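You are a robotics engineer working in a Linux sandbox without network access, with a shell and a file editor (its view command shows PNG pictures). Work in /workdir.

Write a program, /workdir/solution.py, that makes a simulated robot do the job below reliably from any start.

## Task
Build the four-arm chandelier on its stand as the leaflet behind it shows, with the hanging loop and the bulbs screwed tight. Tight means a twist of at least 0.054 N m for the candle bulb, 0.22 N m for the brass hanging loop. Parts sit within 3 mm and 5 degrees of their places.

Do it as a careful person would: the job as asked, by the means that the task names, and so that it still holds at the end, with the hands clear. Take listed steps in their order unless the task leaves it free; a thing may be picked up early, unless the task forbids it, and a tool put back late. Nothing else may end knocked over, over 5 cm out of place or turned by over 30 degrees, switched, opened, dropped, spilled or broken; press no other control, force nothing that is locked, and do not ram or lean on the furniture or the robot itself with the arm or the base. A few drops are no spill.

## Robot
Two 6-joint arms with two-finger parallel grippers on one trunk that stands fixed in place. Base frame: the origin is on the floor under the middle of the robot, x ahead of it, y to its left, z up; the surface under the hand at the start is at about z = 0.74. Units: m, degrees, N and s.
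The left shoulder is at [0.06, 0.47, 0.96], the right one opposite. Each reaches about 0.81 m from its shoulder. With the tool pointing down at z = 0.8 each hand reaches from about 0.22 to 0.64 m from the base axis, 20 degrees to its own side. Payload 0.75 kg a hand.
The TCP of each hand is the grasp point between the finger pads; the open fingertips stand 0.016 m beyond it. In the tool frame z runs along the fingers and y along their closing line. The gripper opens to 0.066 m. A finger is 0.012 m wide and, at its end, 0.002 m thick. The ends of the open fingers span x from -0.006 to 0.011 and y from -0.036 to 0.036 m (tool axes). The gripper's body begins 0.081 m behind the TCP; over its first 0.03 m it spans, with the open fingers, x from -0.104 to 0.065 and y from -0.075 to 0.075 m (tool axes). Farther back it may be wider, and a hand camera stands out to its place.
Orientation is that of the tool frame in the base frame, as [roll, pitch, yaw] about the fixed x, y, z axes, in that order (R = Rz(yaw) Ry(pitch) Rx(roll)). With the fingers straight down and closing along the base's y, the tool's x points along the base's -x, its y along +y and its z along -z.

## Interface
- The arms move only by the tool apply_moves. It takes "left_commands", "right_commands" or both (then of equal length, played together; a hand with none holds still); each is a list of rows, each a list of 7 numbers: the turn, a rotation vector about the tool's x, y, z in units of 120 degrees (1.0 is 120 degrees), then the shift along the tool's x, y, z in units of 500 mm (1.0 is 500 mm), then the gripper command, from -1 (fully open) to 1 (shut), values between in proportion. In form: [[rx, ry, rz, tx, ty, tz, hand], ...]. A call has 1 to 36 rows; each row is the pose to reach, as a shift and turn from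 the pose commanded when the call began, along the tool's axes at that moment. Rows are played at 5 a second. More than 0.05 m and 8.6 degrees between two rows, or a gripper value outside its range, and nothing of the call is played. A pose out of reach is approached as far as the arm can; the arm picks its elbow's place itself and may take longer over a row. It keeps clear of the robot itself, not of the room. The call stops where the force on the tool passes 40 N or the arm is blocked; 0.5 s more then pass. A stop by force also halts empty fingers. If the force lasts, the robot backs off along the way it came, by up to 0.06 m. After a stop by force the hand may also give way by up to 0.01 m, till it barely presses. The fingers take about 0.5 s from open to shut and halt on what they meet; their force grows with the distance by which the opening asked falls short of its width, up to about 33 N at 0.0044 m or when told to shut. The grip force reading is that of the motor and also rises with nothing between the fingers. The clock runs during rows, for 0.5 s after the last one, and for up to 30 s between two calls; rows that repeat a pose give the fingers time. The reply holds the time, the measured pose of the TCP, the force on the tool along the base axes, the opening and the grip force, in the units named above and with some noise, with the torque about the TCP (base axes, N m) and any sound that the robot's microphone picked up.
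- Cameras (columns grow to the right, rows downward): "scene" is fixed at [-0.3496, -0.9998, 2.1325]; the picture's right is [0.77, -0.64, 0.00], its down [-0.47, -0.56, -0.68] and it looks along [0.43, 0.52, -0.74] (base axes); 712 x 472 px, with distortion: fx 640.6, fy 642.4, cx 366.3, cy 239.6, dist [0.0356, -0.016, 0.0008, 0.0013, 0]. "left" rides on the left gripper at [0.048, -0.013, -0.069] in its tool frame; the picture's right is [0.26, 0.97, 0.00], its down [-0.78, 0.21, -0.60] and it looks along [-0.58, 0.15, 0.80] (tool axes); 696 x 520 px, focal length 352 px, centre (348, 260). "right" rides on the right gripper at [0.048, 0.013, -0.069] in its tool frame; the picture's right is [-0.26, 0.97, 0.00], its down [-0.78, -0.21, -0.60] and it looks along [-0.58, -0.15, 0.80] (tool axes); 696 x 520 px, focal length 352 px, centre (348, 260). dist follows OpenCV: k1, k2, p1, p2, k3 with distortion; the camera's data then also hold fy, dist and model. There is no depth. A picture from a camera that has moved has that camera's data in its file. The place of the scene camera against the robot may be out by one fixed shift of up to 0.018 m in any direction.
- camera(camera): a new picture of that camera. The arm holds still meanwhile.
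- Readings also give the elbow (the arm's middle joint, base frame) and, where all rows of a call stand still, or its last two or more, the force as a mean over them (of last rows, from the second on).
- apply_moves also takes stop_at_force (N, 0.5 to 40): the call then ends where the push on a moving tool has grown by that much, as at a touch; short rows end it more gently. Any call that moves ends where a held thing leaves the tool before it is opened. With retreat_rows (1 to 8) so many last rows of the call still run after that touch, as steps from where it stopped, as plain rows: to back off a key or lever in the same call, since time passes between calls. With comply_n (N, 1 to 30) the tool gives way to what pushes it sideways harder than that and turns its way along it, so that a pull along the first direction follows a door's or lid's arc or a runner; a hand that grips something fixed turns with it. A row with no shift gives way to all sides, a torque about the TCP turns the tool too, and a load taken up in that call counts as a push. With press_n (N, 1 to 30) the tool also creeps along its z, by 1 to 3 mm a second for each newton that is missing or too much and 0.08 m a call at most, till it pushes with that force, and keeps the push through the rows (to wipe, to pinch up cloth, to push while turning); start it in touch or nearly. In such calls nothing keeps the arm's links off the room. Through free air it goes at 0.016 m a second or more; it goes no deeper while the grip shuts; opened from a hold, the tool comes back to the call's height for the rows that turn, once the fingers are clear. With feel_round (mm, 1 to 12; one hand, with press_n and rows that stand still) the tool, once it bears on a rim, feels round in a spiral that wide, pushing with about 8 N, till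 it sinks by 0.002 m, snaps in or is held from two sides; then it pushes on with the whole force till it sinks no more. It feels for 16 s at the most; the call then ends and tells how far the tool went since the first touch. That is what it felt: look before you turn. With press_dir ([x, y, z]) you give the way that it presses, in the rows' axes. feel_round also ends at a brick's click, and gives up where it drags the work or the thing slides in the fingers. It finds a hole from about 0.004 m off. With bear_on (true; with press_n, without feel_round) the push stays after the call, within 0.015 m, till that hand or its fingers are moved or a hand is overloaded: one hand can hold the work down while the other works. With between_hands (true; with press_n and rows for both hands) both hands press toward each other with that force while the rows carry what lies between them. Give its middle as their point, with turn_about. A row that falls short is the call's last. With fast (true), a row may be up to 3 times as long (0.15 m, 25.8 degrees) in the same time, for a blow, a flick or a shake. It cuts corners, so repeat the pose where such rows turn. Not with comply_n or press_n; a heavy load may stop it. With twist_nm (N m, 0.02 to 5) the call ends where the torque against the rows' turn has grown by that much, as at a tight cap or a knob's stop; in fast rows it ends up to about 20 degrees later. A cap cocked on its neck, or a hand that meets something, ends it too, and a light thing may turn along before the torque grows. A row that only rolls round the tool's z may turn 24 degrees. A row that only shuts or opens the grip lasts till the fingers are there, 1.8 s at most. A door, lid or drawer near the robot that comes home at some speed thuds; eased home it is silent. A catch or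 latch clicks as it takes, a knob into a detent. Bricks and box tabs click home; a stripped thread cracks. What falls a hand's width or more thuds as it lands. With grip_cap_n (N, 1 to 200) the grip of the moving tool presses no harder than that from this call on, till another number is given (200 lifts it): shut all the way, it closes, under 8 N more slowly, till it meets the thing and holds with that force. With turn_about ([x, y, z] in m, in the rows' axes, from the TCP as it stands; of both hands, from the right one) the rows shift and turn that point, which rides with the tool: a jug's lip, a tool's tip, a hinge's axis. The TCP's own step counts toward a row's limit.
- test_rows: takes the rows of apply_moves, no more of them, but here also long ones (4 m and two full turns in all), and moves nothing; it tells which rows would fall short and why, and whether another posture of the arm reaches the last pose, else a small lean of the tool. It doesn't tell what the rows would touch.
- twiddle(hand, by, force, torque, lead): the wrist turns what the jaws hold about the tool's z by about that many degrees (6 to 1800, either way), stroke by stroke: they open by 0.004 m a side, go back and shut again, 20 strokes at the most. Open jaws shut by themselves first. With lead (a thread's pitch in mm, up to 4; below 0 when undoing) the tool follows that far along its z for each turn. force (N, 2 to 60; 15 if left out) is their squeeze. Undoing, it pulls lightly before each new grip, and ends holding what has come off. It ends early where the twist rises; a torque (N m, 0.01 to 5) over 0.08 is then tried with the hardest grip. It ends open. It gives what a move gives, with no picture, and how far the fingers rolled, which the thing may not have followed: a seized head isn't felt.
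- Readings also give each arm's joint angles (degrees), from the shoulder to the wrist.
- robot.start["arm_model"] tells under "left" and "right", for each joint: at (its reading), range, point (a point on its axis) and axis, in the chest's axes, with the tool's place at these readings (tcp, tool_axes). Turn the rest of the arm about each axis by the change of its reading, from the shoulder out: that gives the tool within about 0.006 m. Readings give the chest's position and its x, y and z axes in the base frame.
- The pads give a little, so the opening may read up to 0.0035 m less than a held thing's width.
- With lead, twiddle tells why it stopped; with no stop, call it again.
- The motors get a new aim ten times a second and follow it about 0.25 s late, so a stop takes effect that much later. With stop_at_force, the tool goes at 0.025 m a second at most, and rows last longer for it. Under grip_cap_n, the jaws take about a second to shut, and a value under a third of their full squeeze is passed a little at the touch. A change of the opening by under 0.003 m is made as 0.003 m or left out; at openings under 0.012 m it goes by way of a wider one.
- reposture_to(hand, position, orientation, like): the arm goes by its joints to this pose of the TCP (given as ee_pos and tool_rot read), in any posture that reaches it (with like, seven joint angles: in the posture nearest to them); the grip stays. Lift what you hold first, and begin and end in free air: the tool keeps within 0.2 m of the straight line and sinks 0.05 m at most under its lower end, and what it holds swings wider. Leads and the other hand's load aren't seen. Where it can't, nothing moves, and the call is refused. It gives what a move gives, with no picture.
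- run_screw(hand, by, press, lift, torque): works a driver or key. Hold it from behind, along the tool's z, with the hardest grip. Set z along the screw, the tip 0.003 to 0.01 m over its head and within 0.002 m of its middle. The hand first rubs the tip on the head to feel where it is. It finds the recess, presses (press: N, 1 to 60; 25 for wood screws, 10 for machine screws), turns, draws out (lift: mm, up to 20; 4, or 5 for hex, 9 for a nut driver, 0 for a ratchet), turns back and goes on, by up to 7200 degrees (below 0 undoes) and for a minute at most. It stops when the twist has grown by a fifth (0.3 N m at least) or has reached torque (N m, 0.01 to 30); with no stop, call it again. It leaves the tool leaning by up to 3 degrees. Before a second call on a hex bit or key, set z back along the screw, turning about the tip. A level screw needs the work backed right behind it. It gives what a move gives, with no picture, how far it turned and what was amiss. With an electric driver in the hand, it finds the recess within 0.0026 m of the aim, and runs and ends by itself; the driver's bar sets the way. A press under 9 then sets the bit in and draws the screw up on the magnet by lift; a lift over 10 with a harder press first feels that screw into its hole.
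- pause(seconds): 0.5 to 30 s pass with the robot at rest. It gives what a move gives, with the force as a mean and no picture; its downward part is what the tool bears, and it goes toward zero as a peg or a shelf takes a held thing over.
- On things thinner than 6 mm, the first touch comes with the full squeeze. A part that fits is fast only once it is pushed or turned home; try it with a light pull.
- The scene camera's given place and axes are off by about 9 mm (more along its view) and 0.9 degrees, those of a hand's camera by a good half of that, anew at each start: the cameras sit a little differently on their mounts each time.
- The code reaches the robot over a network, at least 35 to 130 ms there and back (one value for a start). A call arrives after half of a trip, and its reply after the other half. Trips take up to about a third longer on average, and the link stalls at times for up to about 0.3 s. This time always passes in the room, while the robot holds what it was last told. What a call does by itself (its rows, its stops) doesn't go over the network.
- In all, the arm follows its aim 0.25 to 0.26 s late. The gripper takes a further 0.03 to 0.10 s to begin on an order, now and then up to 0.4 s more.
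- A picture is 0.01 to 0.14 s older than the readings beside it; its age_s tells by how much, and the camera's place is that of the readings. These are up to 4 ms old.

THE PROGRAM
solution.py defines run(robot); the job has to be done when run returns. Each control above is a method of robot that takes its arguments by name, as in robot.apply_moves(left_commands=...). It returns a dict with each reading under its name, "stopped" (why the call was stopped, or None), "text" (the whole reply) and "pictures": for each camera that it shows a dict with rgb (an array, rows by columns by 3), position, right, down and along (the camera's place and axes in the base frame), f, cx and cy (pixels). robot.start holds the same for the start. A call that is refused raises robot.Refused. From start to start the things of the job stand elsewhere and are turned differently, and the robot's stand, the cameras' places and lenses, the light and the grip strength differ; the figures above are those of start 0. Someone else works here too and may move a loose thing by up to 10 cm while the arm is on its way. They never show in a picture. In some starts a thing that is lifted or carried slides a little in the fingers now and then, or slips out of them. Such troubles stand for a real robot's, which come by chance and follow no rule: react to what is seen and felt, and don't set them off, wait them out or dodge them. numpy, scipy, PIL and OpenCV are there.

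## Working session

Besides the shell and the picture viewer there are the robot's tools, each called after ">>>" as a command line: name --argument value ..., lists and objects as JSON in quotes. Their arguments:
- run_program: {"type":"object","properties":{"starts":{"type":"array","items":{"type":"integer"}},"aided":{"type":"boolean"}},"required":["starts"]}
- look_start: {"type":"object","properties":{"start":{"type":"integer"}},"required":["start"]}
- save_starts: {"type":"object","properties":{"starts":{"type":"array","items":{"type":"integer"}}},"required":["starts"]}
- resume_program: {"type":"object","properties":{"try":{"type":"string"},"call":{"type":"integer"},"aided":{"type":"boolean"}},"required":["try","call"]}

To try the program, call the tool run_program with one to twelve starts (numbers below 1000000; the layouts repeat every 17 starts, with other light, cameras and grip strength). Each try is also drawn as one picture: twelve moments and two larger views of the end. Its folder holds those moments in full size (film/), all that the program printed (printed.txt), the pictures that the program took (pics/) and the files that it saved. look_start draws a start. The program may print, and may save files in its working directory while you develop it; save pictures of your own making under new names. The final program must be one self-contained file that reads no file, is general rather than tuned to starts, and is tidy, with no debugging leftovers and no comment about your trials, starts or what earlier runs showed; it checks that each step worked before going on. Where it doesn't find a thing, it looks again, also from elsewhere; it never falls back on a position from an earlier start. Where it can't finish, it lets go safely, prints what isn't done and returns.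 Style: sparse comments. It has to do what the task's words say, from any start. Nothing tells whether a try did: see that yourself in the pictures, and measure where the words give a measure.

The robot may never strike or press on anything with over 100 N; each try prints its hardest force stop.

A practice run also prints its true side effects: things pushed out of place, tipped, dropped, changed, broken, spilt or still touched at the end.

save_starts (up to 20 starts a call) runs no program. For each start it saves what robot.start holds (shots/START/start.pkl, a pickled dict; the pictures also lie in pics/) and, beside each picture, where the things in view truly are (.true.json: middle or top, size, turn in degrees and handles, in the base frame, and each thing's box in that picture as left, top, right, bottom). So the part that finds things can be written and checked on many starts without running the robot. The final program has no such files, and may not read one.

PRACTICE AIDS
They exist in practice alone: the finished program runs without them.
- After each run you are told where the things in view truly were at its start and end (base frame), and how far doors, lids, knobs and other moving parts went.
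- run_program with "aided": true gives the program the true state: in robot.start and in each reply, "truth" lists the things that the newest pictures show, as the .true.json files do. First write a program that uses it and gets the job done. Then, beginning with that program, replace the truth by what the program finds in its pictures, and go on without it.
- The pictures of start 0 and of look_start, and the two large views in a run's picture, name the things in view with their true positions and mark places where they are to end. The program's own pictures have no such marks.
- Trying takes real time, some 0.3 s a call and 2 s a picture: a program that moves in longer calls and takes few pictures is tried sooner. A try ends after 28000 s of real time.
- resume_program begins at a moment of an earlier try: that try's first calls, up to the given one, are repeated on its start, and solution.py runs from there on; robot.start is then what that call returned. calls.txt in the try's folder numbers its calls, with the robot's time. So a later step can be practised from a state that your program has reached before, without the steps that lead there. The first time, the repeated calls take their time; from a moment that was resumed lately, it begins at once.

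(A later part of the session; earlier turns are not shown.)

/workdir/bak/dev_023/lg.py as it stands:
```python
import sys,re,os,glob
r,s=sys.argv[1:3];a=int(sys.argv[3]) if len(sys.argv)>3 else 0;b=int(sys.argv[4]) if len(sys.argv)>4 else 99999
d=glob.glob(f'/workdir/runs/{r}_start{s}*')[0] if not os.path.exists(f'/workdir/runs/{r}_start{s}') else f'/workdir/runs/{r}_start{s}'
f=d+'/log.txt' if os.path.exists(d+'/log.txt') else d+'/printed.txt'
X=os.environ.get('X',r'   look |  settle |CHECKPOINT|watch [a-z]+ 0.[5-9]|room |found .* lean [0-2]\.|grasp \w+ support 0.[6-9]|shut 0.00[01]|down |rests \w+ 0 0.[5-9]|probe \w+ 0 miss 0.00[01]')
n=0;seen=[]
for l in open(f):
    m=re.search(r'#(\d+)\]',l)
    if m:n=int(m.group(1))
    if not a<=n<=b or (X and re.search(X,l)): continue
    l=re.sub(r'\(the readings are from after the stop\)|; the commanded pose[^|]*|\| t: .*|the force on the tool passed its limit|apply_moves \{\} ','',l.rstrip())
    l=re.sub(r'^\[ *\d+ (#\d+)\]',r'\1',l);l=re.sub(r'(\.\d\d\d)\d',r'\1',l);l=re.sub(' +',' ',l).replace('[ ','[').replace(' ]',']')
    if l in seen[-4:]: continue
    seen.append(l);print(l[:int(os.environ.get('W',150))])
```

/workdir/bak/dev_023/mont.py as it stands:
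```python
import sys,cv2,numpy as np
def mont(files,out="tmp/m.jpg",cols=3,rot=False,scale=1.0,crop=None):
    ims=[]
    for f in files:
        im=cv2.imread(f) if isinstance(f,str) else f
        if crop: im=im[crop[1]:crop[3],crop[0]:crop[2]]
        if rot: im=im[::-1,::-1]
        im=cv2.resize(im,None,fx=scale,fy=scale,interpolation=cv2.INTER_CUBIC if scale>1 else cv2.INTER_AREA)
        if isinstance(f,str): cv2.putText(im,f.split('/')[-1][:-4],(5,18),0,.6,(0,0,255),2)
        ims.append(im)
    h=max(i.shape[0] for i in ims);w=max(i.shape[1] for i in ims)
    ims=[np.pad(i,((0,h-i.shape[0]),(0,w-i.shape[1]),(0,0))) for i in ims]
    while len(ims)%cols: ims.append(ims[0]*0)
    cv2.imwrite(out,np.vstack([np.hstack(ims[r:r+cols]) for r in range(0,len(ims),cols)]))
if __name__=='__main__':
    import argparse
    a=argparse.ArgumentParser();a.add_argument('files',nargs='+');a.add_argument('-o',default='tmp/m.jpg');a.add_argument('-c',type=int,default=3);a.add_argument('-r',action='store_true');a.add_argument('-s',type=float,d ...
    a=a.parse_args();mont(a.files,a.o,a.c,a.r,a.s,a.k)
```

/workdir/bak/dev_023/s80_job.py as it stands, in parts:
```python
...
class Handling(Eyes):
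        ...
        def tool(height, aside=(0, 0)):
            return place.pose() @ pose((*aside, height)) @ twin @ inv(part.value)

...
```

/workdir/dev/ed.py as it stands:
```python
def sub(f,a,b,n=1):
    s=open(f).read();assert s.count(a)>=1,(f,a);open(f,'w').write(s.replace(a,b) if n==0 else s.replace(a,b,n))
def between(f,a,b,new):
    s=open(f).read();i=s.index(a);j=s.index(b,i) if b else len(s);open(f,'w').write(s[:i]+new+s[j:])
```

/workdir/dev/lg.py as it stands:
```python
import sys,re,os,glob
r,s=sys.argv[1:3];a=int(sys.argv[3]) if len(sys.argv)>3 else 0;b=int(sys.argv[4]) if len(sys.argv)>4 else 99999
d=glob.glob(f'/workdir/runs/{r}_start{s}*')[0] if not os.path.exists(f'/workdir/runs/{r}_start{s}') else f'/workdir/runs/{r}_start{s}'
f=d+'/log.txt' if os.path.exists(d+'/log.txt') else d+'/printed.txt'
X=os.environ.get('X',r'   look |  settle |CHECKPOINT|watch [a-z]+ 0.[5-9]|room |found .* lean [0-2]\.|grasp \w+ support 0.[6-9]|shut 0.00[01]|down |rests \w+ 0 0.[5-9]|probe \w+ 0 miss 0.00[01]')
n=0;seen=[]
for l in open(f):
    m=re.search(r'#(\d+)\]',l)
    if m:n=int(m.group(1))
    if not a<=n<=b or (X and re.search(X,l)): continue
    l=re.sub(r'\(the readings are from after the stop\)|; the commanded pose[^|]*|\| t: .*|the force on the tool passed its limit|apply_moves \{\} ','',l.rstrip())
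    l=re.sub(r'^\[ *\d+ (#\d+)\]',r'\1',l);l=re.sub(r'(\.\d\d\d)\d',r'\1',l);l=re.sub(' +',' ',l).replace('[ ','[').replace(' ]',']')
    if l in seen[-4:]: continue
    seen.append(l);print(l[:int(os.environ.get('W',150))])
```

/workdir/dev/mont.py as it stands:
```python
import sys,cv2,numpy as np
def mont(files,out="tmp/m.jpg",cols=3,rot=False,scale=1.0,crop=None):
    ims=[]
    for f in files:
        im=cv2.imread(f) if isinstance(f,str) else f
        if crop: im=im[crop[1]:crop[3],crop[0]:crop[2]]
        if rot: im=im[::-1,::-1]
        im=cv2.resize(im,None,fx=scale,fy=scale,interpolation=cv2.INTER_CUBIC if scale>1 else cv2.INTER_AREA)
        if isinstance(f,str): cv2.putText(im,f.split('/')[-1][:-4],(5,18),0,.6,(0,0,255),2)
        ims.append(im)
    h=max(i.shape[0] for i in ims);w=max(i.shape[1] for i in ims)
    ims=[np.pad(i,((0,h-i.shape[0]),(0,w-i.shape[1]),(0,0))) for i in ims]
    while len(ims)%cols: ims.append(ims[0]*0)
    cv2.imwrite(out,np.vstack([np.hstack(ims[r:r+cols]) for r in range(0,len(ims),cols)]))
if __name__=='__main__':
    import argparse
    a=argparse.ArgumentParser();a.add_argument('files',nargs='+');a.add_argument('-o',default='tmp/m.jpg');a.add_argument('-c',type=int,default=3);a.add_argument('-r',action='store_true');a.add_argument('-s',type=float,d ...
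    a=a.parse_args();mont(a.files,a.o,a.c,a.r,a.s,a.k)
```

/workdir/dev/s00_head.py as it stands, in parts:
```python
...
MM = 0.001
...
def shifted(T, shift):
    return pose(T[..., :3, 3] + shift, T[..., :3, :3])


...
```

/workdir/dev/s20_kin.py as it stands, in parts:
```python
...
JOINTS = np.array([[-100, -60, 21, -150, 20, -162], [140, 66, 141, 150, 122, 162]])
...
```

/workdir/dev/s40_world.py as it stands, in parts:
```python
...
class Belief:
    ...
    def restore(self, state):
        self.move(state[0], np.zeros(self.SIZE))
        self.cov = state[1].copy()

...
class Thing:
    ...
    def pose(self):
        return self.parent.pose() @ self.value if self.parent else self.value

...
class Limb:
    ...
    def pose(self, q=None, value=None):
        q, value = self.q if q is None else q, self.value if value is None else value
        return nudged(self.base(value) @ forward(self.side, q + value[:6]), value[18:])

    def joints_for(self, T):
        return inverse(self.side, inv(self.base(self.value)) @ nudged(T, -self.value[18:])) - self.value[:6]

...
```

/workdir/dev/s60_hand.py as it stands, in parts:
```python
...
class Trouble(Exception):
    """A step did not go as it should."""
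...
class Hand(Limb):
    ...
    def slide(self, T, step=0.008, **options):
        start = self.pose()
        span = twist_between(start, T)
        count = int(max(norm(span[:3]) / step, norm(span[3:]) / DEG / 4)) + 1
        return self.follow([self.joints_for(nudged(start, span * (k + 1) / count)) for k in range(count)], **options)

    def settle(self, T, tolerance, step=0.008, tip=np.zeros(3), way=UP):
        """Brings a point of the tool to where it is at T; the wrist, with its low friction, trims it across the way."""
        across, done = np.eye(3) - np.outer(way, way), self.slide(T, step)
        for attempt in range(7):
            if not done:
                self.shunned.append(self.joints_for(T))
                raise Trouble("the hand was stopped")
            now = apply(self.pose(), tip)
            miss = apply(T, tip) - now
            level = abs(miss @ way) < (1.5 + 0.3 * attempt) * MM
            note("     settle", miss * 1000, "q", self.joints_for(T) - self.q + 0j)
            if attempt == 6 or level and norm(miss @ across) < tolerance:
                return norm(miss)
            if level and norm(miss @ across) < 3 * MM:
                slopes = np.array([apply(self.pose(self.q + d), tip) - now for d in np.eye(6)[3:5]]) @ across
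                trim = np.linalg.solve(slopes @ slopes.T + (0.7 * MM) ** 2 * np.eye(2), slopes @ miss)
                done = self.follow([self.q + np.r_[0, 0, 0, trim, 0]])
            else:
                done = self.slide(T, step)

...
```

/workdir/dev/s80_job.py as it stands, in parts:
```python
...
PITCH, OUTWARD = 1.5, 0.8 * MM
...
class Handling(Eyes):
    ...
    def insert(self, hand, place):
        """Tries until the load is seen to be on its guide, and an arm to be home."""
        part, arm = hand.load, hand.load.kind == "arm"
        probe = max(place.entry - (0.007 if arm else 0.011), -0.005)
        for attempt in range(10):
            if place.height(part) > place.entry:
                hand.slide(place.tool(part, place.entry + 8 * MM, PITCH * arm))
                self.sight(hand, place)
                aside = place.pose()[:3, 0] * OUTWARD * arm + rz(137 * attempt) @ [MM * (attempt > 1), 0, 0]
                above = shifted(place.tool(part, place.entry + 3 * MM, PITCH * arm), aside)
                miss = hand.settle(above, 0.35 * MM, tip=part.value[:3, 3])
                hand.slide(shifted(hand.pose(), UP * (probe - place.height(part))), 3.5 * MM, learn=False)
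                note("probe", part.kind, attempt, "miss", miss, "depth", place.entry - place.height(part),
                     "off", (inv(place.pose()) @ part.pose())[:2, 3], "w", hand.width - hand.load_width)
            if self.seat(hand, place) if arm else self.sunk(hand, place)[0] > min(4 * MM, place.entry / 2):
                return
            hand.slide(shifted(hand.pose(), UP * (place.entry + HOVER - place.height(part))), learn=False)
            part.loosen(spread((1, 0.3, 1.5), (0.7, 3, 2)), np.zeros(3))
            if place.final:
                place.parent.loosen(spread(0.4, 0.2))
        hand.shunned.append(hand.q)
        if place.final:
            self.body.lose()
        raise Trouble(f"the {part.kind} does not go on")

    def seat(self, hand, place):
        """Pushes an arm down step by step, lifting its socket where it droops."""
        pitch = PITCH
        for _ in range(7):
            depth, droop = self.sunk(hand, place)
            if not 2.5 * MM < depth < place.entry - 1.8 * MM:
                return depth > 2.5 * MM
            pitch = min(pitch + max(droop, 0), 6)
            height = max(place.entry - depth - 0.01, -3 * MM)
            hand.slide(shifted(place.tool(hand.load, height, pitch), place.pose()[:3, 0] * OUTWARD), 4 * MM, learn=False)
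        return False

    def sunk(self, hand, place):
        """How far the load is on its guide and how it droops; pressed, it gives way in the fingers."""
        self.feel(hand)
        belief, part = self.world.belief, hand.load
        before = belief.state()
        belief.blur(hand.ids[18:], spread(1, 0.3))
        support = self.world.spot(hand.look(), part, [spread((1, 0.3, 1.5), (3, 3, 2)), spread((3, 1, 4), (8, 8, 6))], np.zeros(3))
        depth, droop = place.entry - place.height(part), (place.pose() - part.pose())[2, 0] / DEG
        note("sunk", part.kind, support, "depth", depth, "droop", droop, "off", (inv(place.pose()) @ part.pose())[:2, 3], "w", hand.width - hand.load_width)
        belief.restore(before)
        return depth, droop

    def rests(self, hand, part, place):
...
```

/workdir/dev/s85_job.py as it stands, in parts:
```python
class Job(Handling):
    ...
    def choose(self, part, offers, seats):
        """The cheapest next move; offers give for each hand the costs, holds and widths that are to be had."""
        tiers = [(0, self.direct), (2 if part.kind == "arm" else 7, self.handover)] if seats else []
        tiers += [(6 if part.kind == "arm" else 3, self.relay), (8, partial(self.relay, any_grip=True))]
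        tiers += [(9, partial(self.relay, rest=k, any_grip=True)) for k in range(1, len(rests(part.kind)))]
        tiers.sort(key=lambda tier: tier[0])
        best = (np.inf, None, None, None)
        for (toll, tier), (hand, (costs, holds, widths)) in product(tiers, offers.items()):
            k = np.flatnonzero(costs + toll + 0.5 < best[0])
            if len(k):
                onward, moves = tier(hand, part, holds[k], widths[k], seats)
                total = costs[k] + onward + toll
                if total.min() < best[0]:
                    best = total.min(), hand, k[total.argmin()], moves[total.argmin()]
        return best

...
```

```bash
cd /workdir/dev; cat ed.py; python - <<'E'
from ed import *
sub('s85_job.py','(2 if part.kind == "arm" else 7, self.handover)','(0.6 if part.kind == "arm" else 7, self.handover)')
sub('s60_hand.py','''        across, done = np.eye(3) - np.outer(way, way), self.slide(T, step)
''','''        if self.joints_for(T)[2] < JOINTS[0, 2] - 1:
            raise Trouble("the place is out of reach")
        across, done = np.eye(3) - np.outer(way, way), self.slide(T, step)
''')
sub('s80_job.py','''                miss = hand.settle(above, 0.35 * MM, tip=part.value[:3, 3])
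''','''                miss = hand.settle(above, 0.35 * MM, tip=part.value[:3, 3])
                if miss > 6 * MM:
                    break
''')
between('s80_job.py','    def seat(self','    def sunk(self','''    def seat(self, hand, place):
        """Pushes an arm down step by step, lifting its socket where it droops; the last of the way it falls."""
        pitch, last = PITCH, 0.0
        for _ in range(7):
            depth, droop = self.sunk(hand, place)
            if not 2.5 * MM < depth < place.entry - 1.8 * MM or 0.014 < depth < last + 1.5 * MM:
                return depth > 2.5 * MM
            pitch, last = min(pitch + max(droop, 0), 6), depth
            height = max(place.entry - depth - 0.01, -3 * MM)
            hand.slide(shifted(place.tool(hand.load, height, pitch), place.pose()[:3, 0] * OUTWARD), 4 * MM, learn=False)
        return False

''')
sub('s80_job.py','''        belief.restore(before)
        return depth, droop
''','''        belief.restore(before)
        return depth * (support > 0.25), droop
''')
E
grep -n "def seat" -A14 s80_job.py | head -30; cat s40_world.py
```

```text
def sub(f,a,b,n=1):
    s=open(f).read();assert s.count(a)>=1,(f,a);open(f,'w').write(s.replace(a,b) if n==0 else s.replace(a,b,n))
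def between(f,a,b,new):
    s=open(f).read();i=s.index(a);j=s.index(b,i) if b else len(s);open(f,'w').write(s[:i]+new+s[j:])
318:    def seat(self, hand, place):
319-        """Pushes an arm down step by step, lifting its socket where it droops; the last of the way it falls."""
320-        pitch, last = PITCH, 0.0
321-        for _ in range(7):
322-            depth, droop = self.sunk(hand, place)
323-            if not 2.5 * MM < depth < place.entry - 1.8 * MM or 0.014 < depth < last + 1.5 * MM:
324-                return depth > 2.5 * MM
325-            pitch, last = min(pitch + max(droop, 0), 6), depth
326-            height = max(place.entry - depth - 0.01, -3 * MM)
327-            hand.slide(shifted(place.tool(hand.load, height, pitch), place.pose()[:3, 0] * OUTWARD), 4 * MM, learn=False)
328-        return False
329-
330-    def sunk(self, hand, place):
331-        """How far the load is on its guide and how it droops; pressed, it gives way in the fingers."""
332-        self.feel(hand)


# ---------------------------------------------------------------- estimation

UNSEEN = 0.3


def spread(shift, angle):
    """Standard deviations of a twist from mm and degrees, each one number or three."""
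    return np.r_[np.broadcast_to(shift, 3) * MM, np.broadcast_to(angle, 3) * DEG]


def about(point, R=np.eye(3)):
    """Maps a twist about a point, along axes R, to the same motion about the base's origin."""
    return np.block([[R, np.cross(point, R, axisb=0, axisc=0)], [np.zeros((3, 3)), R]])


class Belief:
    """One Gaussian over the errors of both arms and the poses of all things."""
    SIZE = 200

    def __init__(self):
        self.cov = np.zeros((self.SIZE, self.SIZE))
        self.members = []

    def join(self, member, count):
        first = sum(len(m.ids) for m in self.members)
        self.members.append(member)
        return np.arange(first, first + count)

    def blur(self, ids, deviations, keep=1.0):
        self.cov[ids] *= keep
        self.cov[:, ids] *= keep
        self.cov[ids, ids] += np.square(deviations)

    def saved(self):
        return [m.value for m in self.members]

    def state(self):
        return self.saved(), self.cov.copy()

    def restore(self, state):
        self.move(state[0], np.zeros(self.SIZE))
        self.cov = state[1].copy()

    def move(self, saved, change):
        for member, value in zip(self.members, saved):
            member.value = member.changed(value, change[member.ids])


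class Thing:
    """A pose in the frame of its parent: the base (None), a hand or another thing."""
    changed = staticmethod(nudged)

    def __init__(self, belief, kind):
        self.belief, self.kind, self.shape = belief, kind, SHAPES[kind]
        self.ids = belief.join(self, 6)
        self.parent, self.value = None, np.eye(4)
        self.known, self.last, self.confirmed = False, None, False

    def put(self, T, deviations, parent=None):
        self.parent, self.value, self.known = parent, T, True
        self.belief.blur(self.ids, deviations, keep=0)

    def loosen(self, deviations, pivot=None):
        """Allows for a shift and a turn about a point of the parent's frame."""
        A = about(np.zeros(3) if pivot is None else pivot - self.value[:3, 3]) * deviations
        self.belief.cov[np.ix_(self.ids, self.ids)] += A @ A.T

    def lose(self):
        self.last, self.known = self.middle(), False

    def carriers(self):
        """The thing and those on which it rides."""
        return [self] + (self.parent.carriers() if isinstance(self.parent, Thing) else [])

    def pose(self):
        return self.parent.pose() @ self.value if self.parent else self.value

    def jacobian(self):
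        J = self.parent.jacobian().copy() if self.parent else np.zeros((6, Belief.SIZE))
        J[:, self.ids] = about(self.pose()[:3, 3], self.parent.pose()[:3, :3] if self.parent else np.eye(3))
        return J

    def attach(self, parent):
        """Changes the parent and keeps both the pose and what is known about it."""
        T, J = self.pose(), self.jacobian()
        self.parent, self.value = parent, inv(parent.pose()) @ T if parent else T
        new = self.jacobian()
        own = new[:, self.ids].copy()
        new[:, self.ids] = 0
        A = np.eye(Belief.SIZE)
        A[self.ids] = np.linalg.solve(own, J - new)
        self.belief.cov = A @ self.belief.cov @ A.T

    def middle(self):
        return apply(self.pose(), self.shape.middle)


class Limb:
    """Where a hand truly is: offsets of the joints, the base and the camera, and a slack that fades as it moves."""
    changed = staticmethod(np.add)
    SLACK = spread(0.5, 0.1)
    PRIOR = np.r_[0.8, 0.8, 0.8, 3.0, 2.0, 1.5, spread((5, 4, 3), 0.4), spread(5, 0.25), SLACK]

    def __init__(self, belief, side):
        self.belief, self.side = belief, side
        self.ids, self.value = belief.join(self, 24), np.zeros(24)
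        belief.blur(self.ids, self.PRIOR)
        self.mount = pose((0.0477, 0.0126 * MIRROR[side], -0.0694), rz(90 + 14.85 * MIRROR[side]) @ rx(-36.6))
        self.q, self.width, self.q_seen = np.zeros(6), OPEN, np.zeros(6)
        self.cached = None, None

    def base(self, value):
        return nudged(pose(SHOULDER[self.side]), value[6:12]) @ pose(-SHOULDER[self.side])

    def pose(self, q=None, value=None):
        q, value = self.q if q is None else q, self.value if value is None else value
        return nudged(self.base(value) @ forward(self.side, q + value[:6]), value[18:])

    def joints_for(self, T):
        return inverse(self.side, inv(self.base(self.value)) @ nudged(T, -self.value[18:])) - self.value[:6]

    def camera(self, q=None):
        return self.pose(q) @ self.lens()

    def lens(self):
        return nudged(self.mount, self.value[12:18])

    def jacobian(self):
        if not np.array_equal(self.cached[0], self.q):
            T, J = self.pose(), np.zeros((6, Belief.SIZE))
            J[:, self.ids] = about(T[:3, 3]) @ np.array(
                [twist_between(T, self.pose(value=self.value + step)) for step in np.eye(24) * 1e-4]).T / 1e-4
            self.cached = self.q, J
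        return self.cached[1]

    def camera_jacobian(self):
        J = self.jacobian().copy()
        J[:, self.ids[12:18]] = about(self.camera()[:3, 3], self.pose()[:3, :3])
        return J

    def fade(self):
        keep = np.exp(-norm(self.q - self.q_seen) / 25 - 0.02)
        self.value = np.r_[self.value[:18], self.value[18:] * keep]
        self.belief.blur(self.ids[18:], self.SLACK * np.sqrt(1 - keep ** 2), keep)
        self.belief.blur(self.ids[:18], self.PRIOR[:18] * 0.006)
        self.q_seen = self.q


class Finger:
    kind, shape = "finger", FINGERTIP

    def __init__(self, hand, sign):
        self.hand, self.sign = hand, sign

    def pose(self):
        return self.hand.pose() @ pose((0, self.sign * self.hand.width / 2, 0), np.diag([1, self.sign, 1]))

    def jacobian(self):
        return self.hand.jacobian()


class View(Picture):
    def __init__(self, hand, data):
        super().__init__(data)
        axes = Rotation.from_matrix(np.array([data["right"], data["down"], data["along"]]).T).as_matrix()
        self.hand, self.width = hand, hand.width
        self.q = inverse(hand.side, pose(data["position"], axes) @ inv(hand.mount))

    def camera(self):
        return self.hand.camera(self.q)

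    def agreement(self, things, least=25):
        """The share of the things' outlines that lies on edges; UNSEEN if too little of them is in view."""
        sizes = {thing: len(self.outlines[thing]) for thing in things if thing in self.outlines}
        total = sum(sizes.values())
        return sum(size * self.support[thing] for thing, size in sizes.items()) / total if total > least else UNSEEN

    def fingers(self):
        back = inv(self.hand.pose(self.q))
        return lambda X: finger_distance(apply(back, X), self.width) - 0.8 * MM


class Outline:
    """The visible edges of a shape in one view, kept in the shape's own frame."""

    def __init__(self, view, shape, T, others, camera=None, cell=4):
        self.view = view
        camera = view.camera() if camera is None else camera
        eye = camera[:3, 3]
        self.points, self.normals = shape.contour(apply(inv(T), eye))
        X, u, n, _ = self.seen(camera, T)
        inside = np.flatnonzero(view.holds(u) & ((X - eye) @ camera[:3, 2] > 0.02))
        keep = inside[spaced(u[inside], n[inside], cell)]
        self.whole = len(keep) * len(u) / max(len(inside), 1)
        if len(keep):
            rays = X[keep] - eye
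            blockers = [] if shape is FINGERTIP else [view.fingers(), placed(shape, T)]
            for other in others:
                to = other.middle() - eye
                if (norm(rays * np.clip(rays @ to / (rays * rays).sum(1), 0, 1)[:, None] - to) < other.shape.reach).any():
                    blockers.append(placed(other.shape, other.pose()))
            keep = keep[~hidden(X[keep], eye, blockers)] if blockers else keep
        self.points, self.normals = self.points[keep], self.normals[keep]

    def __len__(self):
        return len(self.points)

    def seen(self, camera, T):
        """Points, pixels, normals in the picture, and how far each edge moves per twist of the shape."""
        X, M = apply(T, self.points), self.normals @ T[:3, :3].T
        u, depth = self.view.project(camera, X)
        across = M @ camera[:3, :2]
        slope = M * (self.view.f / np.maximum(depth, 0.01) / np.maximum(norm(across), 0.1))[:, None]
        return X, u, unit(across), np.hstack([slope, np.cross(X, slope)])

    def measure(self, camera, T, width):
        """Rows, offsets and weights of the edges found within about width pixels."""
        _, u, n, rows = self.seen(camera, T)
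        offsets, weights = self.view.edges_near(u, n, width)
        noise = 0.35 ** 2 + (0.12 * MM * norm(rows[:, :3])) ** 2 + (width - 1) ** 2 / 4
        weights = weights / (1 + (1.5 * offsets / width) ** 2) ** 2 / noise
        return rows, offsets, weights / (3 + len(u) / 60)

    def support(self, camera, T):
        """The share of the outline that lies on edges of the picture."""
        _, u, n, rows = self.seen(camera, T)
        offsets, weights = self.view.edges_near(u, n, 1.5)
        width = np.hypot(0.9, 0.25 * MM * norm(rows[:, :3]))
        return np.mean(np.minimum(2 * weights, 1) * np.exp(-0.5 * (offsets / width) ** 2))


def search(view, camera, X, n, cov, extra=None, count=500):
    """The twist, drawn from cov, that lays the points X best on edges; a cross-entropy search."""
    rng = np.random.default_rng(0)
    pick = rng.permutation(len(X))[:200]
    X, n = X[pick], n[pick]
    scales, axes = np.linalg.eigh(cov)
    basis = axes * np.sqrt(scales.clip(0))
    mean, root = np.zeros(6), np.eye(6) * 1.2
    for _ in range(8):
        draws = mean + rng.normal(size=(count, 6)) @ root.T
        draws[0] = mean
        twists = draws @ basis.T
        centre = X.mean(0)
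        shifts = twists[:, :3] + np.cross(twists[:, 3:], centre) + centre
        turns = Rotation.from_rotvec(twists[:, 3:]).as_matrix().transpose(0, 2, 1)
        u = view.project(camera, (X - centre) @ turns + shifts[:, None])[0]
        width = np.clip(0.45 * np.median(norm(u.std(0))), 1.5, 12)
        score = np.exp(-0.5 * (view.gaps(u, n) / width) ** 2).mean(1) - 0.003 * (draws ** 2).sum(1)
        if extra:
            score += extra(lambda Y: view.project(camera, (Y - centre) @ turns + shifts[:, None])[0])
        best = draws[np.argsort(-score)[:count // 35]]
        mean, root = best[:4].mean(0), np.linalg.cholesky(0.8 * np.cov(best.T) + 0.15 * root @ root.T)
    return basis @ mean


class World:
    def __init__(self):
        self.belief = Belief()
        self.tray = Thing(self.belief, "tray")
        self.parts = [Thing(self.belief, kind) for kind, count in COUNTS.items() for _ in range(count)]
        self.body, self.leaflet = self.parts[0], None

    def things(self, *but):
        return [t for t in [self.tray] + self.parts if all(c.known for c in t.carriers()) and t not in but]

    def tray_edge(self, X):
        """How far points lie within the tray's nearest edge, and the way out over it."""
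        local = apply(inv(self.tray.pose()), X)[..., :2]
        depth = self.tray.shape.high[:2] - np.abs(local)
        return depth.min(-1), (np.sign(local) * (depth == depth.min(-1)[..., None])) @ self.tray.pose()[:3, :2].T

    def ground(self, X):
        local = apply(inv(self.tray.pose()), X)[..., :2]
        return np.where((np.abs(local) < self.tray.shape.high[:2]).all(-1), TRAY, TABLE)

    def absorb(self, view, hint=None):
        """Corrects the belief by one picture."""
        hand, belief = view.hand, self.belief
        now, (hand.q, hand.width) = (hand.q, hand.width), (view.q, view.width)
        hand.fade()
        before, tries = belief.state(), []
        for doubt in (0, 0.25):
            belief.restore(before)
            belief.blur(hand.ids[:12], hand.PRIOR[:12] * doubt)
            self.correct(view, hint)
            agreement = view.agreement([t for t in self.things() if t.parent is not hand], 100)
            tries.append((agreement - doubt / 4, belief.state(), view.outlines, view.support))
            if agreement > 0.55 or agreement == UNSEEN:
                break
        _, best, view.outlines, view.support = max(tries, key=lambda entry: entry[0])
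        belief.restore(best)
        view.over_tray = inv(self.tray.pose()) @ view.camera()
        hand.q, hand.width = now

    def spot(self, view, thing, plays, pivot=None, witnesses=None):
        """Takes a picture in, giving a thing more and more play until it fits; says how well it does."""
        view.hand.fade()
        before, tries = self.belief.state(), []
        for k, play in enumerate(plays):
            self.belief.restore(before)
            thing.loosen(play, pivot)
            self.absorb(view)
            agreement = view.agreement(witnesses or [thing])
            tries.append((agreement - 0.06 * k, agreement, self.belief.state(), view.outlines, view.support))
            if agreement > 0.55 or agreement == UNSEEN:
                break
        _, agreement, best, view.outlines, view.support = max(tries, key=lambda entry: entry[0])
        self.belief.restore(best)
        return agreement

    def correct(self, view, extra):
        hand, belief = view.hand, self.belief
        saved, change = belief.saved(), np.zeros(Belief.SIZE)
        cov = belief.cov.copy()
        fingers = [Finger(hand, 1), Finger(hand, -1)] if hand.width > 0.06 else []
        things = fingers + self.things()

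        def outline(thing):
            return Outline(view, thing.shape, thing.pose(), [] if thing in fingers else self.things(thing))

        outlines = {t: o for t in things for o in [outline(t)] if len(o) >= 10}
        relative = {t: t.jacobian() - hand.camera_jacobian() for t in things}

        def doubt(thing):
            rows = outlines[thing].seen(hand.camera(), thing.pose())[3]
            return np.sqrt(np.mean((rows @ relative[thing] @ cov @ relative[thing].T * rows).sum(1)))

        def align(mover, group, extra):
            nonlocal change, cov
            J = relative[mover]
            X, n = (np.vstack(v) for v in zip(*[outlines[t].seen(hand.camera(), t.pose())[:3:2] for t in group]))
            S = J @ cov @ J.T
            twist = search(view, hand.camera(), X, n, S, extra, 3000 if extra else 500)
            gain = cov @ J.T @ np.linalg.pinv(S, 1e-12)
            change, cov = change + gain @ twist, cov - 0.999 * gain @ J @ cov
            belief.move(saved, change)

        def unsure(thing):
            scales = np.repeat([1, thing.shape.reach / 3], 3)
            return isinstance(thing.parent, Limb) or np.diag(cov)[thing.ids] @ scales ** 2 > (2 * MM) ** 2

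        groups = {mover: [] for mover in things}
        for thing in outlines:
            groups[fingers[0] if thing in fingers else next(filter(unsure, thing.carriers()), self.tray)].append(thing)
        for mover, group in groups.items():
            if group and max(map(doubt, group)) > 2.5:
                align(mover, group, extra if mover is self.tray else None)
                outlines.update({t: o for t in group for o in [outline(t)] if len(o) >= 10})

        used = dict(outlines)
        for width in (3, 2.5, 2, 1.5, 1.3, 1.3):
            camera = hand.camera()
            H, b = np.zeros_like(cov), np.zeros(Belief.SIZE)
            for thing, edges in used.items():
                rows, offsets, weights = edges.measure(camera, thing.pose(), width)
                J = relative[thing]
                information = rows.T @ (rows * weights[:, None])
                H += J.T @ information @ J
                b += J.T @ (rows.T @ (weights * offsets) + information @ J @ change)
            cov = np.linalg.solve(np.eye(Belief.SIZE) + belief.cov @ H, belief.cov)
            change = cov @ b
            belief.move(saved, change)
            if width < 2:
                support = {t: o.support(hand.camera(), t.pose()) for t, o in outlines.items()}
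                used = {t: o for t, o in outlines.items() if support[t] > 0.3}
        belief.cov = (cov + cov.T) / 2
        view.outlines, view.support = outlines, support
```

```bash
cd /workdir; for s in 0 2 5 11; do grep -E "found body|drag|berth|lag|locate 0.[0-3]" runs/025_start$s/log.txt | cut -c1-170; echo; done; X='settle' W=200 python dev/lg.py 025 11 80 101 | head -50; cat dev/s50_find.py
```

```text
[  45 #28] found body [ 0.363 -0.019  0.752] lean 0.3000 yaw 16 score 0.6000
[  45 #28] berth [ 0.352 -0.147  0.752] from [ 0.363 -0.019  0.752] cost 2.0590
[ 135 #62] drag 0.0000 right 0.3607 turn -13.3502 yaw to be 2.8558
[ 152 #68] lag [ 0.003 -0.009 -0.   ]
[ 167 #77] found body [ 0.35  -0.143  0.752] lean 0.3000 yaw 1 score 0.6900
[ 306 #188] locate 0.3000
[ 308 #190] locate 0.3000
[ 450 #303] locate 0.3328

[  46 #28] found body [ 0.588 -0.064  0.752] lean 0.1000 yaw -7 score 0.7000
[  46 #28] berth [ 0.432 -0.225  0.752] from [ 0.588 -0.064  0.752] cost 4.6071
[  99 #43] drag 0.4361 right 29.8492 turn -4.4057 yaw to be -11.6433
[ 121 #52] lag [-0.001 -0.006 -0.   ]
[ 139 #61] found body [ 0.435 -0.221  0.752] lean 0.2000 yaw 7 score 0.8300
[ 287 #147] locate 0.3000
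[ 290 #149] locate 0.3000
[ 356 #192] locate 0.3000
[ 358 #194] locate 0.3000
[ 460 #266] locate 0.3000

[  46 #28] found body [ 0.486 -0.067  0.752] lean 0.4000 yaw 26 score 0.5200
[ 157 #97] berth [ 0.358 -0.153  0.752] from [ 0.486 -0.067  0.752] cost 2.4732
[ 254 #146] drag 0.0595 right 14.6301 turn -24.3630 yaw to be 1.7486
[ 278 #158] lag [-0.008  0.    -0.   ]
[ 296 #167] found body [ 0.36  -0.155  0.752] lean 0.2000 yaw 6 score 0.7000
[ 392 #225] locate 0.3000
[ 395 #227] locate 0.3000
[ 554 #336] locate 0.1202

[  45 #28] found body [ 0.539 -0.114  0.752] lean 0.3000 yaw -46 score 0.7700
[  45 #28] berth [ 0.411 -0.217  0.752] from [ 0.539 -0.114  0.752] cost 2.2365
[ 173 #80] drag 0.0592 right 14.6006 turn 36.5048 yaw to be -9.3092
[ 195 #90] lag [-0.004 -0.002 -0.   ]
[ 214 #99] found body [ 0.418 -0.218  0.752] lean 0.2000 yaw -39 score 0.5800
[ 245 #111] locate 0.0858
[ 266 #128] locate 0.1010
[ 274 #130] locate 0.3393
[ 284 #133] locate 0.0907

#80 look 80 right fin0.99 fin0.98 tra0.72 bod0.69 pan0.59 pan0.84 sle0.43
#80 rests pan 0 0.587 [0.7 -0.2 -0.6 -0.2 -0.5 -0.]
#80 drag 0.059 right 14.600 turn 36.504 yaw to be -9.309
#82 look 82 right tra0.89 bod0.88 loo0.78 pan0.73 pan0.74
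#82 grasp body support 0.883 moved [0.1 -0.4 -0. -0. 0. -0.]
#88 shut 0.000 width 0.009 for 0.009
#90 lag [-0.004 -0.002 -0.]
#99 look 95 right fin0.99 fin0.99 tra0.75 bal0.83 bea0.79 pan0.76 sle0.81 bul0.86 bul0.91 bul0.66
#99 look 97 right fin0.99 fin0.99 tra0.62 pan0.64 pan0.71 pan0.61 sle0.83 sle0.76 sle0.73 bul0.86 bul0.79
#99 look 99 right fin0.99 fin0.99 tra0.59 pla0.96 bal0.89 bea0.82 loo0.86
#99 look 95 right fin0.99 fin0.99 tra0.76 bod0.91 bal0.81 bea0.77 pan0.76 sle0.80 bul0.86 bul0.93 bul0.66
#99 look 97 right fin0.99 fin0.99 tra0.58 bod0.88 pan0.71 pan0.69 pan0.67 sle0.80 sle0.80 sle0.72 bul0.87 bul0.80
#99 look 99 right fin0.99 fin0.99 tra0.69 bod0.09 pla0.97 bal0.88 bea0.82 loo0.88
#99 found body [0.418 -0.218 0.752] lean 0.200 yaw -39 score 0.580
#99 CHECKPOINT room
#99 room bead 0.000 0.025
#99 room bulb 0.024 0.025
#99 room sleeve 0.130 0.025
#99 room baluster 0.000 0.025
#99 room pan 0.383 0.025
#99 room pan 0.124 0.025
#99 room bulb 0.000 0.025
#99 CHECKPOINT mount arm 0
#99 plan arm left cost 2.138 take 0.232 grip 73 fit


# ---------------------------------------------------------------- finding things

WOOD, GREEN = np.array([0.13, 0.24]), np.array([-0.14, 0.04])


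def tints(view):
    """Logarithms of red to green, green to blue, and of the brightness."""
    r, g, b = np.log(cv2.GaussianBlur(view.rgb, (0, 0), 1).astype(np.float32) + 8).transpose(2, 0, 1)
    return np.dstack([r - g, g - b, g])


def colour_cast(views):
    """The shift of tint that lays the commonest colours on those of the tray and the table."""
    pixels = np.vstack([tints(v)[::3, ::3].reshape(-1, 3) for v in views])
    counts = np.histogram2d(*pixels[pixels[:, 2] > 4.2, :2].T, 200, [(-0.5, 0.5)] * 2)[0]
    counts = ndimage.gaussian_filter(counts, 2)
    shifts = np.indices((49, 49)).reshape(2, -1).T - 24
    score = np.prod([counts[tuple((shifts + int(100) + (c * 200).astype(int)).T)] for c in (WOOD, GREEN)], axis=0)
    return shifts[score.argmax()] / 200


def near(tint, centre, widths):
    return np.exp(-0.5 * (((tint[..., :2] - centre) / widths) ** 2).sum(-1)).astype(np.float32)


def tray_hint(view, tray):
    """Scores a guess by wood inside the tray's rim and the table's green outside."""
    tint = tints(view)[..., :2] - view.hand.cast
    wood = cv2.GaussianBlur(near(tint, WOOD, (0.04, 0.05)) - near(tint, GREEN, (0.05, 0.04)), (0, 0), 2)
    grid = np.mgrid[-0.19:0.2:0.02, -0.47:0.48:0.02, 0:1].reshape(3, -1).T
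    depth = (tray.shape.high[:2] - np.abs(grid[:, :2])).min(1)
    X = apply(tray.pose(), grid[depth < 0.06])
    sign = np.sign(depth[depth < 0.06]).astype(np.float32)
    return lambda project: (lambda u: 2 * (view.sample(wood, u) * view.holds(u) * sign).mean(1))(project(X))


def ramp(x, low, high):
    return np.clip((x - low) / (high - low), 0, 1)


def paints(view):
    """For each paint, how much every second pixel looks like it."""
    tint = tints(view)[::2, ::2] - [*view.hand.cast, 0]
    red, yellow, light = tint.transpose(2, 0, 1)
    wood = near(tint, WOOD, (0.03, 0.04)) > 0.5
    light = light - (np.median(light[wood]) if wood.sum() > 500 else 5.1)
    white = ramp(-np.abs(red - 0.01), -0.08, -0.05) * ramp(-np.abs(yellow - 0.06), -0.18, -0.13) * ramp(light, -0.6, -0.3)
    glare = np.maximum(ramp(light, 0.25, 0.4), view.rgb[::2, ::2, 1] > 250)
    brass = np.maximum(ramp(yellow - 0.5 * red, 0.24, 0.36) * ramp(red, -0.1, -0.02), 0.8 * glare)
    black = ramp(-light, 0.6, 0.9)
    paper = cv2.morphologyEx(1.0 * (np.abs(red) < 0.07) * (light > 0.12), cv2.MORPH_CLOSE, np.ones((9, 9)))
    ivory = ramp(-np.abs(red - 0.015), -0.1, -0.07) * ramp(-np.abs(yellow - 0.1), -0.22, -0.17)
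    return {"white": white, "ivory": ivory, "paper": paper, "brass": brass, "arm": np.maximum(brass, black),
            "body": np.max([brass, black, ramp(red - 0.3 * yellow, 0.1, 0.15)], axis=0),
            "teal": ramp(-red, 0.25, 0.4) * ramp(-yellow, -0.2, -0.1),
            "amber": ramp(red, 0.2, 0.32) * ramp(yellow, 0.5, 0.8)}


def sphere(count):
    z = np.linspace(-1, 1, count + 2)[1:-1]
    angle = np.arange(count) * np.pi * (3 - 5 ** 0.5)
    return np.c_[np.cos(angle) * np.sqrt(1 - z * z), np.sin(angle) * np.sqrt(1 - z * z), z]


SIGHTS = sphere(160)


@lru_cache(None)
def stencil(kind, sight):
    """Edge points, their normals and points within the outline, as seen from one side."""
    shape, way = SHAPES[kind], SIGHTS[sight]
    eye, across = shape.middle + 0.3 * way, np.linalg.svd(way[None])[2][1:].T
    X, N = shape.contour(eye)
    keep = spaced(X @ across + 0.3, N @ across, shape.reach / 25)
    keep = keep[~hidden(X[keep], eye, [shape.distance])]
    edges = farthest(np.c_[X[keep], N[keep] * 2 * MM], 80)
    skin = shape.skin[np.argsort(-shape.skin @ way)]
    skin = skin[spaced(skin @ across + 0.3, np.ones((len(skin), 2)), shape.reach / 20)]
    margin = cKDTree(X[keep] @ across).query(skin @ across)[0]
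    return edges[:, :3], edges[:, 3:], farthest(skin[margin >= np.median(margin)], 24)


@lru_cache(None)
def rests(kind):
    """The ways in which a part can lie on level ground, standing first."""
    shape, rng, found = SHAPES[kind], np.random.default_rng(0), [ry(1.0 if kind == "arm" else 0)]
    arms = shape.hull - shape.skin.mean(0)
    for R in LYING[kind]:
        for size in np.geomspace(6, 0.3, 12):
            tries = Rotation.from_rotvec(rng.normal(size=(40, 3)) * [1, 1, 0] * size * DEG).as_matrix() @ R
            R = max([R, *tries], key=lambda R: (arms @ R[2]).min())
        found.append(R)
    return found


class Finder:
    """Looks for parts in a set of views whose cameras are known."""
    STEP = 5 * MM

    def __init__(self, world, views):
        self.world, self.views = world, views
        self.cameras = [world.tray.pose() @ v.over_tray for v in views]
        self.paints = [{name: (255 * p).astype(np.uint8) for name, p in paints(v).items()} for v in views]
        self.free = [self.beside_fingers(v, c) for v, c in zip(views, self.cameras)]
        if world.leaflet is None:
            world.leaflet = self.leaflet()
        for k, free in enumerate(self.free):
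            free[self.sheet(k, world.leaflet) > 0] = 0
        for thing in world.things(world.tray):
            self.cover(thing)

    @staticmethod
    def beside_fingers(view, camera):
        pixels = np.mgrid[:view.size[1]:4, :view.size[0]:4][::-1].transpose(1, 2, 0)
        rays = np.insert((pixels - view.centre) / view.f, 2, 1, axis=2)
        fingers = view.fingers()
        free = np.min([fingers(apply(camera, rays * depth)) for depth in np.arange(0.012, 0.11, 0.004)], axis=0) > MM
        return free.repeat(2, 0).repeat(2, 1).astype(np.uint8)

    def sheet(self, k, T):
        corners = LEAFLET.middle + LEAFLET.half * [[-1, -1, -1], [-1, 1, -1], [-1, 1, 1], [-1, -1, 1]]
        u, depth = self.views[k].project(self.cameras[k], apply(T, corners))
        mask = np.zeros_like(self.free[k])
        return cv2.fillPoly(mask, [(u * 8).astype(np.int32)], 255, cv2.LINE_AA, 4) if depth.min() > 0.02 else mask

    def leaflet(self):
        papers = [(p["paper"] / np.float32(128) - 1) * free for p, free in zip(self.paints, self.free)]

        def standing(p):
            return self.world.tray.pose() @ pose((p[0], p[1], TABLE - TRAY), rz(p[2] * 100) @ ry(p[3] * 100))

        def cost(p):
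            return -sum((self.sheet(k, standing(p)) * paper).sum() for k, paper in enumerate(papers))

        best = min(([0.23, y, 0, 0.25] for y in np.arange(-0.2, 0.2, 0.05)), key=cost)
        for _ in range(2):
            simplex = np.vstack([best, best + 0.03 * np.eye(4)])
            best = minimize(cost, best, method="Nelder-Mead", options={"initial_simplex": simplex, "maxfev": 150}).x
        return standing(best)

    def cover(self, thing):
        for view, camera, free in zip(self.views, self.cameras, self.free):
            u, depth = view.project(camera, apply(thing.pose(), thing.shape.skin))
            u, depth = u[view.holds(u, 0)], depth[view.holds(u, 0)]
            if len(u):
                mask = np.zeros_like(free)
                mask[tuple((u[:, ::-1] / 2).astype(int).T)] = 1
                size = int(min(2 * MM * view.f / np.median(depth), 15))
                free[cv2.morphologyEx(mask, cv2.MORPH_CLOSE, np.ones((size | 1,) * 2, np.uint8)) > 0] = 0

    def read(self, k, image, u):
        at = (np.clip(u, 0, self.views[k].size - 2) / 2 + 0.25).astype(int)
        return image[at[..., 1], at[..., 0]] * self.views[k].holds(u)

    def painted(self, kind, X, size=3):
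        """How well all views agree that the part's paint is at these points."""
        seen, total = 0, 0.2
        for k, view in enumerate(self.views):
            u = view.project(self.cameras[k], X)[0]
            free = self.read(k, self.free[k], u)
            paint = cv2.blur(cv2.dilate(self.paints[k][PAINT[kind]] * self.free[k], np.ones((size, size))), (size, size))
            seen, total = seen + free * self.read(k, paint, u) / 255, total + free
        return seen / total

    def likeness(self, kind, poses, blur=None):
        """Scores poses by paint, and by edges within blur of the outline's if that is given."""
        middles = poses[:, :3, :3] @ SHAPES[kind].middle + poses[:, :3, 3]
        sums = np.zeros((4, len(poses)))
        for k, (view, camera) in enumerate(zip(self.views, self.cameras)):
            u, depth = view.project(camera, middles)
            shown = np.flatnonzero(view.holds(u, -20) & (depth > 0.03))
            if not len(shown):
                continue
            T, weight = poses[shown], np.minimum(0.35 / depth[shown], 1.5) ** 2
            sights = (np.einsum("ni,nij->nj", camera[:3, 3] - middles[shown], T[:, :3, :3]) @ SIGHTS.T).argmax(1)
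            used, index = np.unique(sights, return_inverse=True)
            edges, normals, faces = (np.array(a) for a in zip(*[stencil(kind, s) for s in used]))
            turns = T[:, :3, :3].transpose(0, 2, 1)
            u = view.project(camera, faces[index] @ turns + T[:, None, :3, 3])[0]
            free = self.read(k, self.free[k], u)
            sums[:2, shown] += weight * np.mean([free * self.read(k, self.paints[k][PAINT[kind]], u) / 255, free], axis=2)
            if blur:
                u, depth = view.project(camera, edges[index] @ turns + T[:, None, :3, 3])
                gaps = view.gaps(u, normals[index] @ (turns @ camera[:3, :2]))
                free = self.read(k, self.free[k], u)
                close = np.exp(-0.5 * gaps ** 2 / (0.9 ** 2 + (blur * view.f / np.maximum(depth, 0.03)) ** 2))
                sums[2:, shown] += weight * np.mean([free * close, free], axis=2)
        paint, edges = sums[0::2] / (sums[1::2] + 0.15)
        return edges * ramp(paint, -0.2, 0.8) if blur else paint

    def grounded(self, kind, turns, points):
        """Poses with the part's core over these points and its lowest point on the tray or the table."""
        poses = np.tile(np.eye(4), (len(points), 1, 1))
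        poses[:, :3, :3], poses[:, :3, 3] = turns, points - turns @ (np.array(CORE[kind]) * MM)
        for T in np.array_split(poses, len(poses) // 2000 + 1):
            X = SHAPES[kind].hull @ T[:, :3, :3].transpose(0, 2, 1) + T[:, None, :3, 3]
            T[:, 2, 3] += (self.world.ground(X) - X[..., 2]).max(1)
        return poses

    def guesses(self, kind, rest, grid):
        core = rest[2] @ (np.array(CORE[kind]) * MM) - (SHAPES[kind].hull @ rest[2]).min()
        grid = grid + UP * (self.world.ground(grid) + core - grid[:, 2])[:, None]
        paint = self.painted(kind, grid)
        grid = grid[np.argsort(-paint)[:min((paint > 0.45).sum(), 1200)]]
        period = SYMMETRY.get(kind, 0) if abs(rest[2, 2]) > 0.99 else 180 if kind == "sleeve" else 360
        yaws = np.arange(0, max(period, 1), 7.5 if kind in ("arm", "body") else 15)
        inside, outward = self.world.tray_edge(grid)
        brink, level = np.abs(inside) < SHAPES[kind].reach, np.ones(len(grid), bool)
        attitudes = [(level, np.eye(3), rest)]
        if kind == "arm" and rest[2, 2] > 0.99:
            attitudes += [(brink, np.eye(3), ry(tilt)) for tilt in (-9, 13)]
        elif kind != "body":
            brink &= (inside < 4 * MM) | (kind == "arm")
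            attitudes += [(brink, Rotation.from_rotvec(np.cross(UP, outward[brink]) * tilt * DEG).as_matrix(), rest)
                          for tilt in (11, 22, 33) if brink.any()]
        poses = [self.grounded(kind, tilts @ rz(yaw) @ R, grid[chosen]) for (chosen, tilts, R), yaw in product(attitudes, yaws)
                 if chosen.any()]
        return np.vstack([np.zeros((0, 4, 4))] + [T[self.likeness(kind, T) > 0.5] for T in poses])

    def refined(self, kind, T):
        rng, middle = np.random.default_rng(0), SHAPES[kind].middle
        for size in (1, 0.6, 0.35):
            twists = rng.normal(size=(120, 6)) * spread((3, 3, 1), (3, 3, 6)) * size
            twists[0] = 0
            poses = np.tile(T, (120, 1, 1))
            poses[:, :3, :3] = Rotation.from_rotvec(twists[:, 3:]).as_matrix() @ T[:3, :3]
            poses[:, :3, 3] = apply(T, middle) + twists[:, :3] - poses[:, :3, :3] @ middle
            scores = self.likeness(kind, poses, 1.5 * MM * size)
            T = poses[scores.argmax()]
        return T

    def polished(self, kind, start):
        """The pose fitted to the edges in all views, and how well it fits."""
        T, prior = start, np.diag(spread(3, 4) ** -2)
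        for widths in ((2.5, 2, 1.5), (1.5, 1.3)):
            outlines = [(Outline(v, SHAPES[kind], T, self.world.things(), c), c) for v, c in zip(self.views, self.cameras)]
            outlines = [(o, c) for o, c in outlines if len(o) >= 10]
            for width in widths:
                H, b = prior, -prior @ twist_between(start, T)
                for outline, camera in outlines:
                    rows, offsets, weights = outline.measure(camera, T, width)
                    rows = rows @ about(T[:3, 3])
                    H, b = H + rows.T @ (rows * weights[:, None]), b + rows.T @ (weights * offsets)
                T = nudged(T, np.linalg.solve(H, b))
        support = sum(len(o) * o.support(c, T) for o, c in outlines) / (sum(len(o) for o, _ in outlines) + 10)
        if kind in ("pan", "plate"):
            bore = self.painted(kind, apply(T, Lathe.ring(12) * 7.6 * MM + UP * (11 if kind == "plate" else 1.5) * MM), 1)
            support += (bore.mean() - 0.6) * (0.25 if kind == "plate" else -0.25)
        return support * ramp(self.likeness(kind, T[None])[0], -0.2, 0.75), T

    def turned(self, T):
        """The body's pose, turned from its former heading till its slots and the arms in them lie on edges."""
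        body, slots = self.world.body, Shape(*SHAPES["body"].solids[1:])
        poses = pose(T[:3, 3], rz(heading(body.value[:, 0]) + np.arange(-45, 45, 1.5)))
        arms = [part for part in self.world.parts if part.parent is body and part.kind == "arm" and part.known]
        score = sum(self.likeness("arm", poses @ arm.value, 2 * MM) for arm in arms) + np.zeros(len(poses))
        for k, (view, camera) in enumerate(zip(self.views, self.cameras)):
            X = apply(poses, slots.points)
            u, depth = view.project(camera, X)
            along = unit(view.project(camera, X + slots.tangents @ poses[:, :3, :3].swapaxes(1, 2) * MM)[0] - u)
            gaps = view.gaps(u, along[..., ::-1] * [1, -1]) * depth / view.f
            score += (np.exp(-0.5 * (gaps / (1.5 * MM)) ** 2) * self.read(k, self.free[k], u)).mean(1) / len(self.views)
        return poses[score.argmax()]

    def oddness(self, kind, rest, T):
        """How unlikely an attitude is: lying, overturned, or tipped with nothing to tip over."""
        inside = self.world.tray_edge(apply(T, SHAPES[kind].middle))[0]
        brink = -SHAPES[kind].reach < inside < (SHAPES[kind].reach if kind == "arm" else 6 * MM)
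        lying = (0.2 if kind in RIVALS else 0.04) * (rest[2, 2] < 0.99)
        return lying + 0.15 * ramp(abs(lean(T) - lean(rest)), 6, 14) * (not brink)

    def candidates(self, kind, attitudes, grid, count):
        """Scores and poses; a part that looks like another has to beat that one in its place."""
        found = []
        for rest in rests(kind)[attitudes]:
            poses = self.guesses(kind, rest, grid)
            scores = np.concatenate([self.likeness(kind, T, 2.2 * MM) for T in np.array_split(poses, len(poses) // 2000 + 1)])
            middles = poses[:, :3, :3] @ SHAPES[kind].middle + poses[:, :3, 3]
            for _ in range(count):
                if scores.max(initial=0) > 0.3:
                    best = scores.argmax()
                    T = self.refined(kind, poses[best])
                    score, T = self.polished(kind, self.turned(T) if kind == "body" else T)
                    if kind in RIVALS and score > 0.4:
                        other = RIVALS[kind]
                        margin = score - self.polished(other, self.refined(other, T))[0]
                        score *= margin > (0.07 if kind == "plate" else -0.09)
                        if DEBUG: print('     margin',kind,T[:2,3],round(margin,2))
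                    found.append((score - self.oddness(kind, rest, T), T, kind))
                    scores[norm(middles - middles[best]) < min(0.8 * SHAPES[kind].reach, 0.025)] = 0
        return found

    def vacant(self, kind, T):
        X = apply(T, SHAPES[kind].skin[::3])
        return all(np.mean(placed(t.shape, t.pose())(X) < 1.5 * MM) < 0.2 for t in self.world.things(self.world.tray))

    def stand(self, thing, T):
        """Takes a found pose over; what is nearly upright on the ground stands on it."""
        ground = self.world.ground(T[:3, 3])
        if lean(T) < 5 and abs(T[2, 3] - ground) < 3 * MM and thing.kind != "arm":
            loose = 0.1 if thing.kind == "body" else 1
            thing.put(pose((*T[:2, 3], ground), rz(heading(T[:, 0]))), spread((1.5, 1.5, 0.6 * loose), (loose, loose, 2)))
        else:
            X = apply(T, thing.shape.hull)
            sunk = (self.world.ground(X) - X[:, 2]).max()
            thing.put(shifted(T, UP * sunk * (abs(sunk) < 4 * MM)), spread((1.5, 1.5, 1), 2))

    def find(self, things, grid):
        """Gives the best fitting poses over the grid to those of the things that have none."""
        for group in (("body",), ("baluster", "bead"), ("plate", "pan"), ("arm",), ("bulb", "sleeve"), ("loop",)):
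            pool = []
            for attitudes, enough in ((slice(1), 0.62), (slice(1, None), 0.45), (slice(None), 0.42)):
                missing = [t for t in things if t.kind in group and not t.known]
                for kind in dict.fromkeys(t.kind for t in missing):
                    pool += self.candidates(kind, attitudes, grid, len(missing) + 3)
                if DEBUG and missing: print('  ',group,enough,[(k[:3],round(float(s),2),round(lean(T)),*(T[:2,3]*1000).astype(int).tolist()) for s,T,k in sorted(pool,key=lambda e:-e[0]) if s>.3])
                for score, T, kind in sorted(pool, key=lambda entry: -entry[0]):
                    thing = next((t for t in missing if t.kind == kind and not t.known), None)
                    if thing and score > enough and self.vacant(kind, T):
                        self.stand(thing, T)
                        thing.score=score
                        self.cover(thing)
```

```bash
cd /workdir; python dev/mont.py runs/025_start11/v_95.jpg runs/025_start11/v_97.jpg runs/025_start11/v_99.jpg runs/025_start11/v_113.jpg -c 2 -s 1; ls runs/025_start11/pics | head -3
```

```text
000_left.json
000_left.png
000_right.json
```

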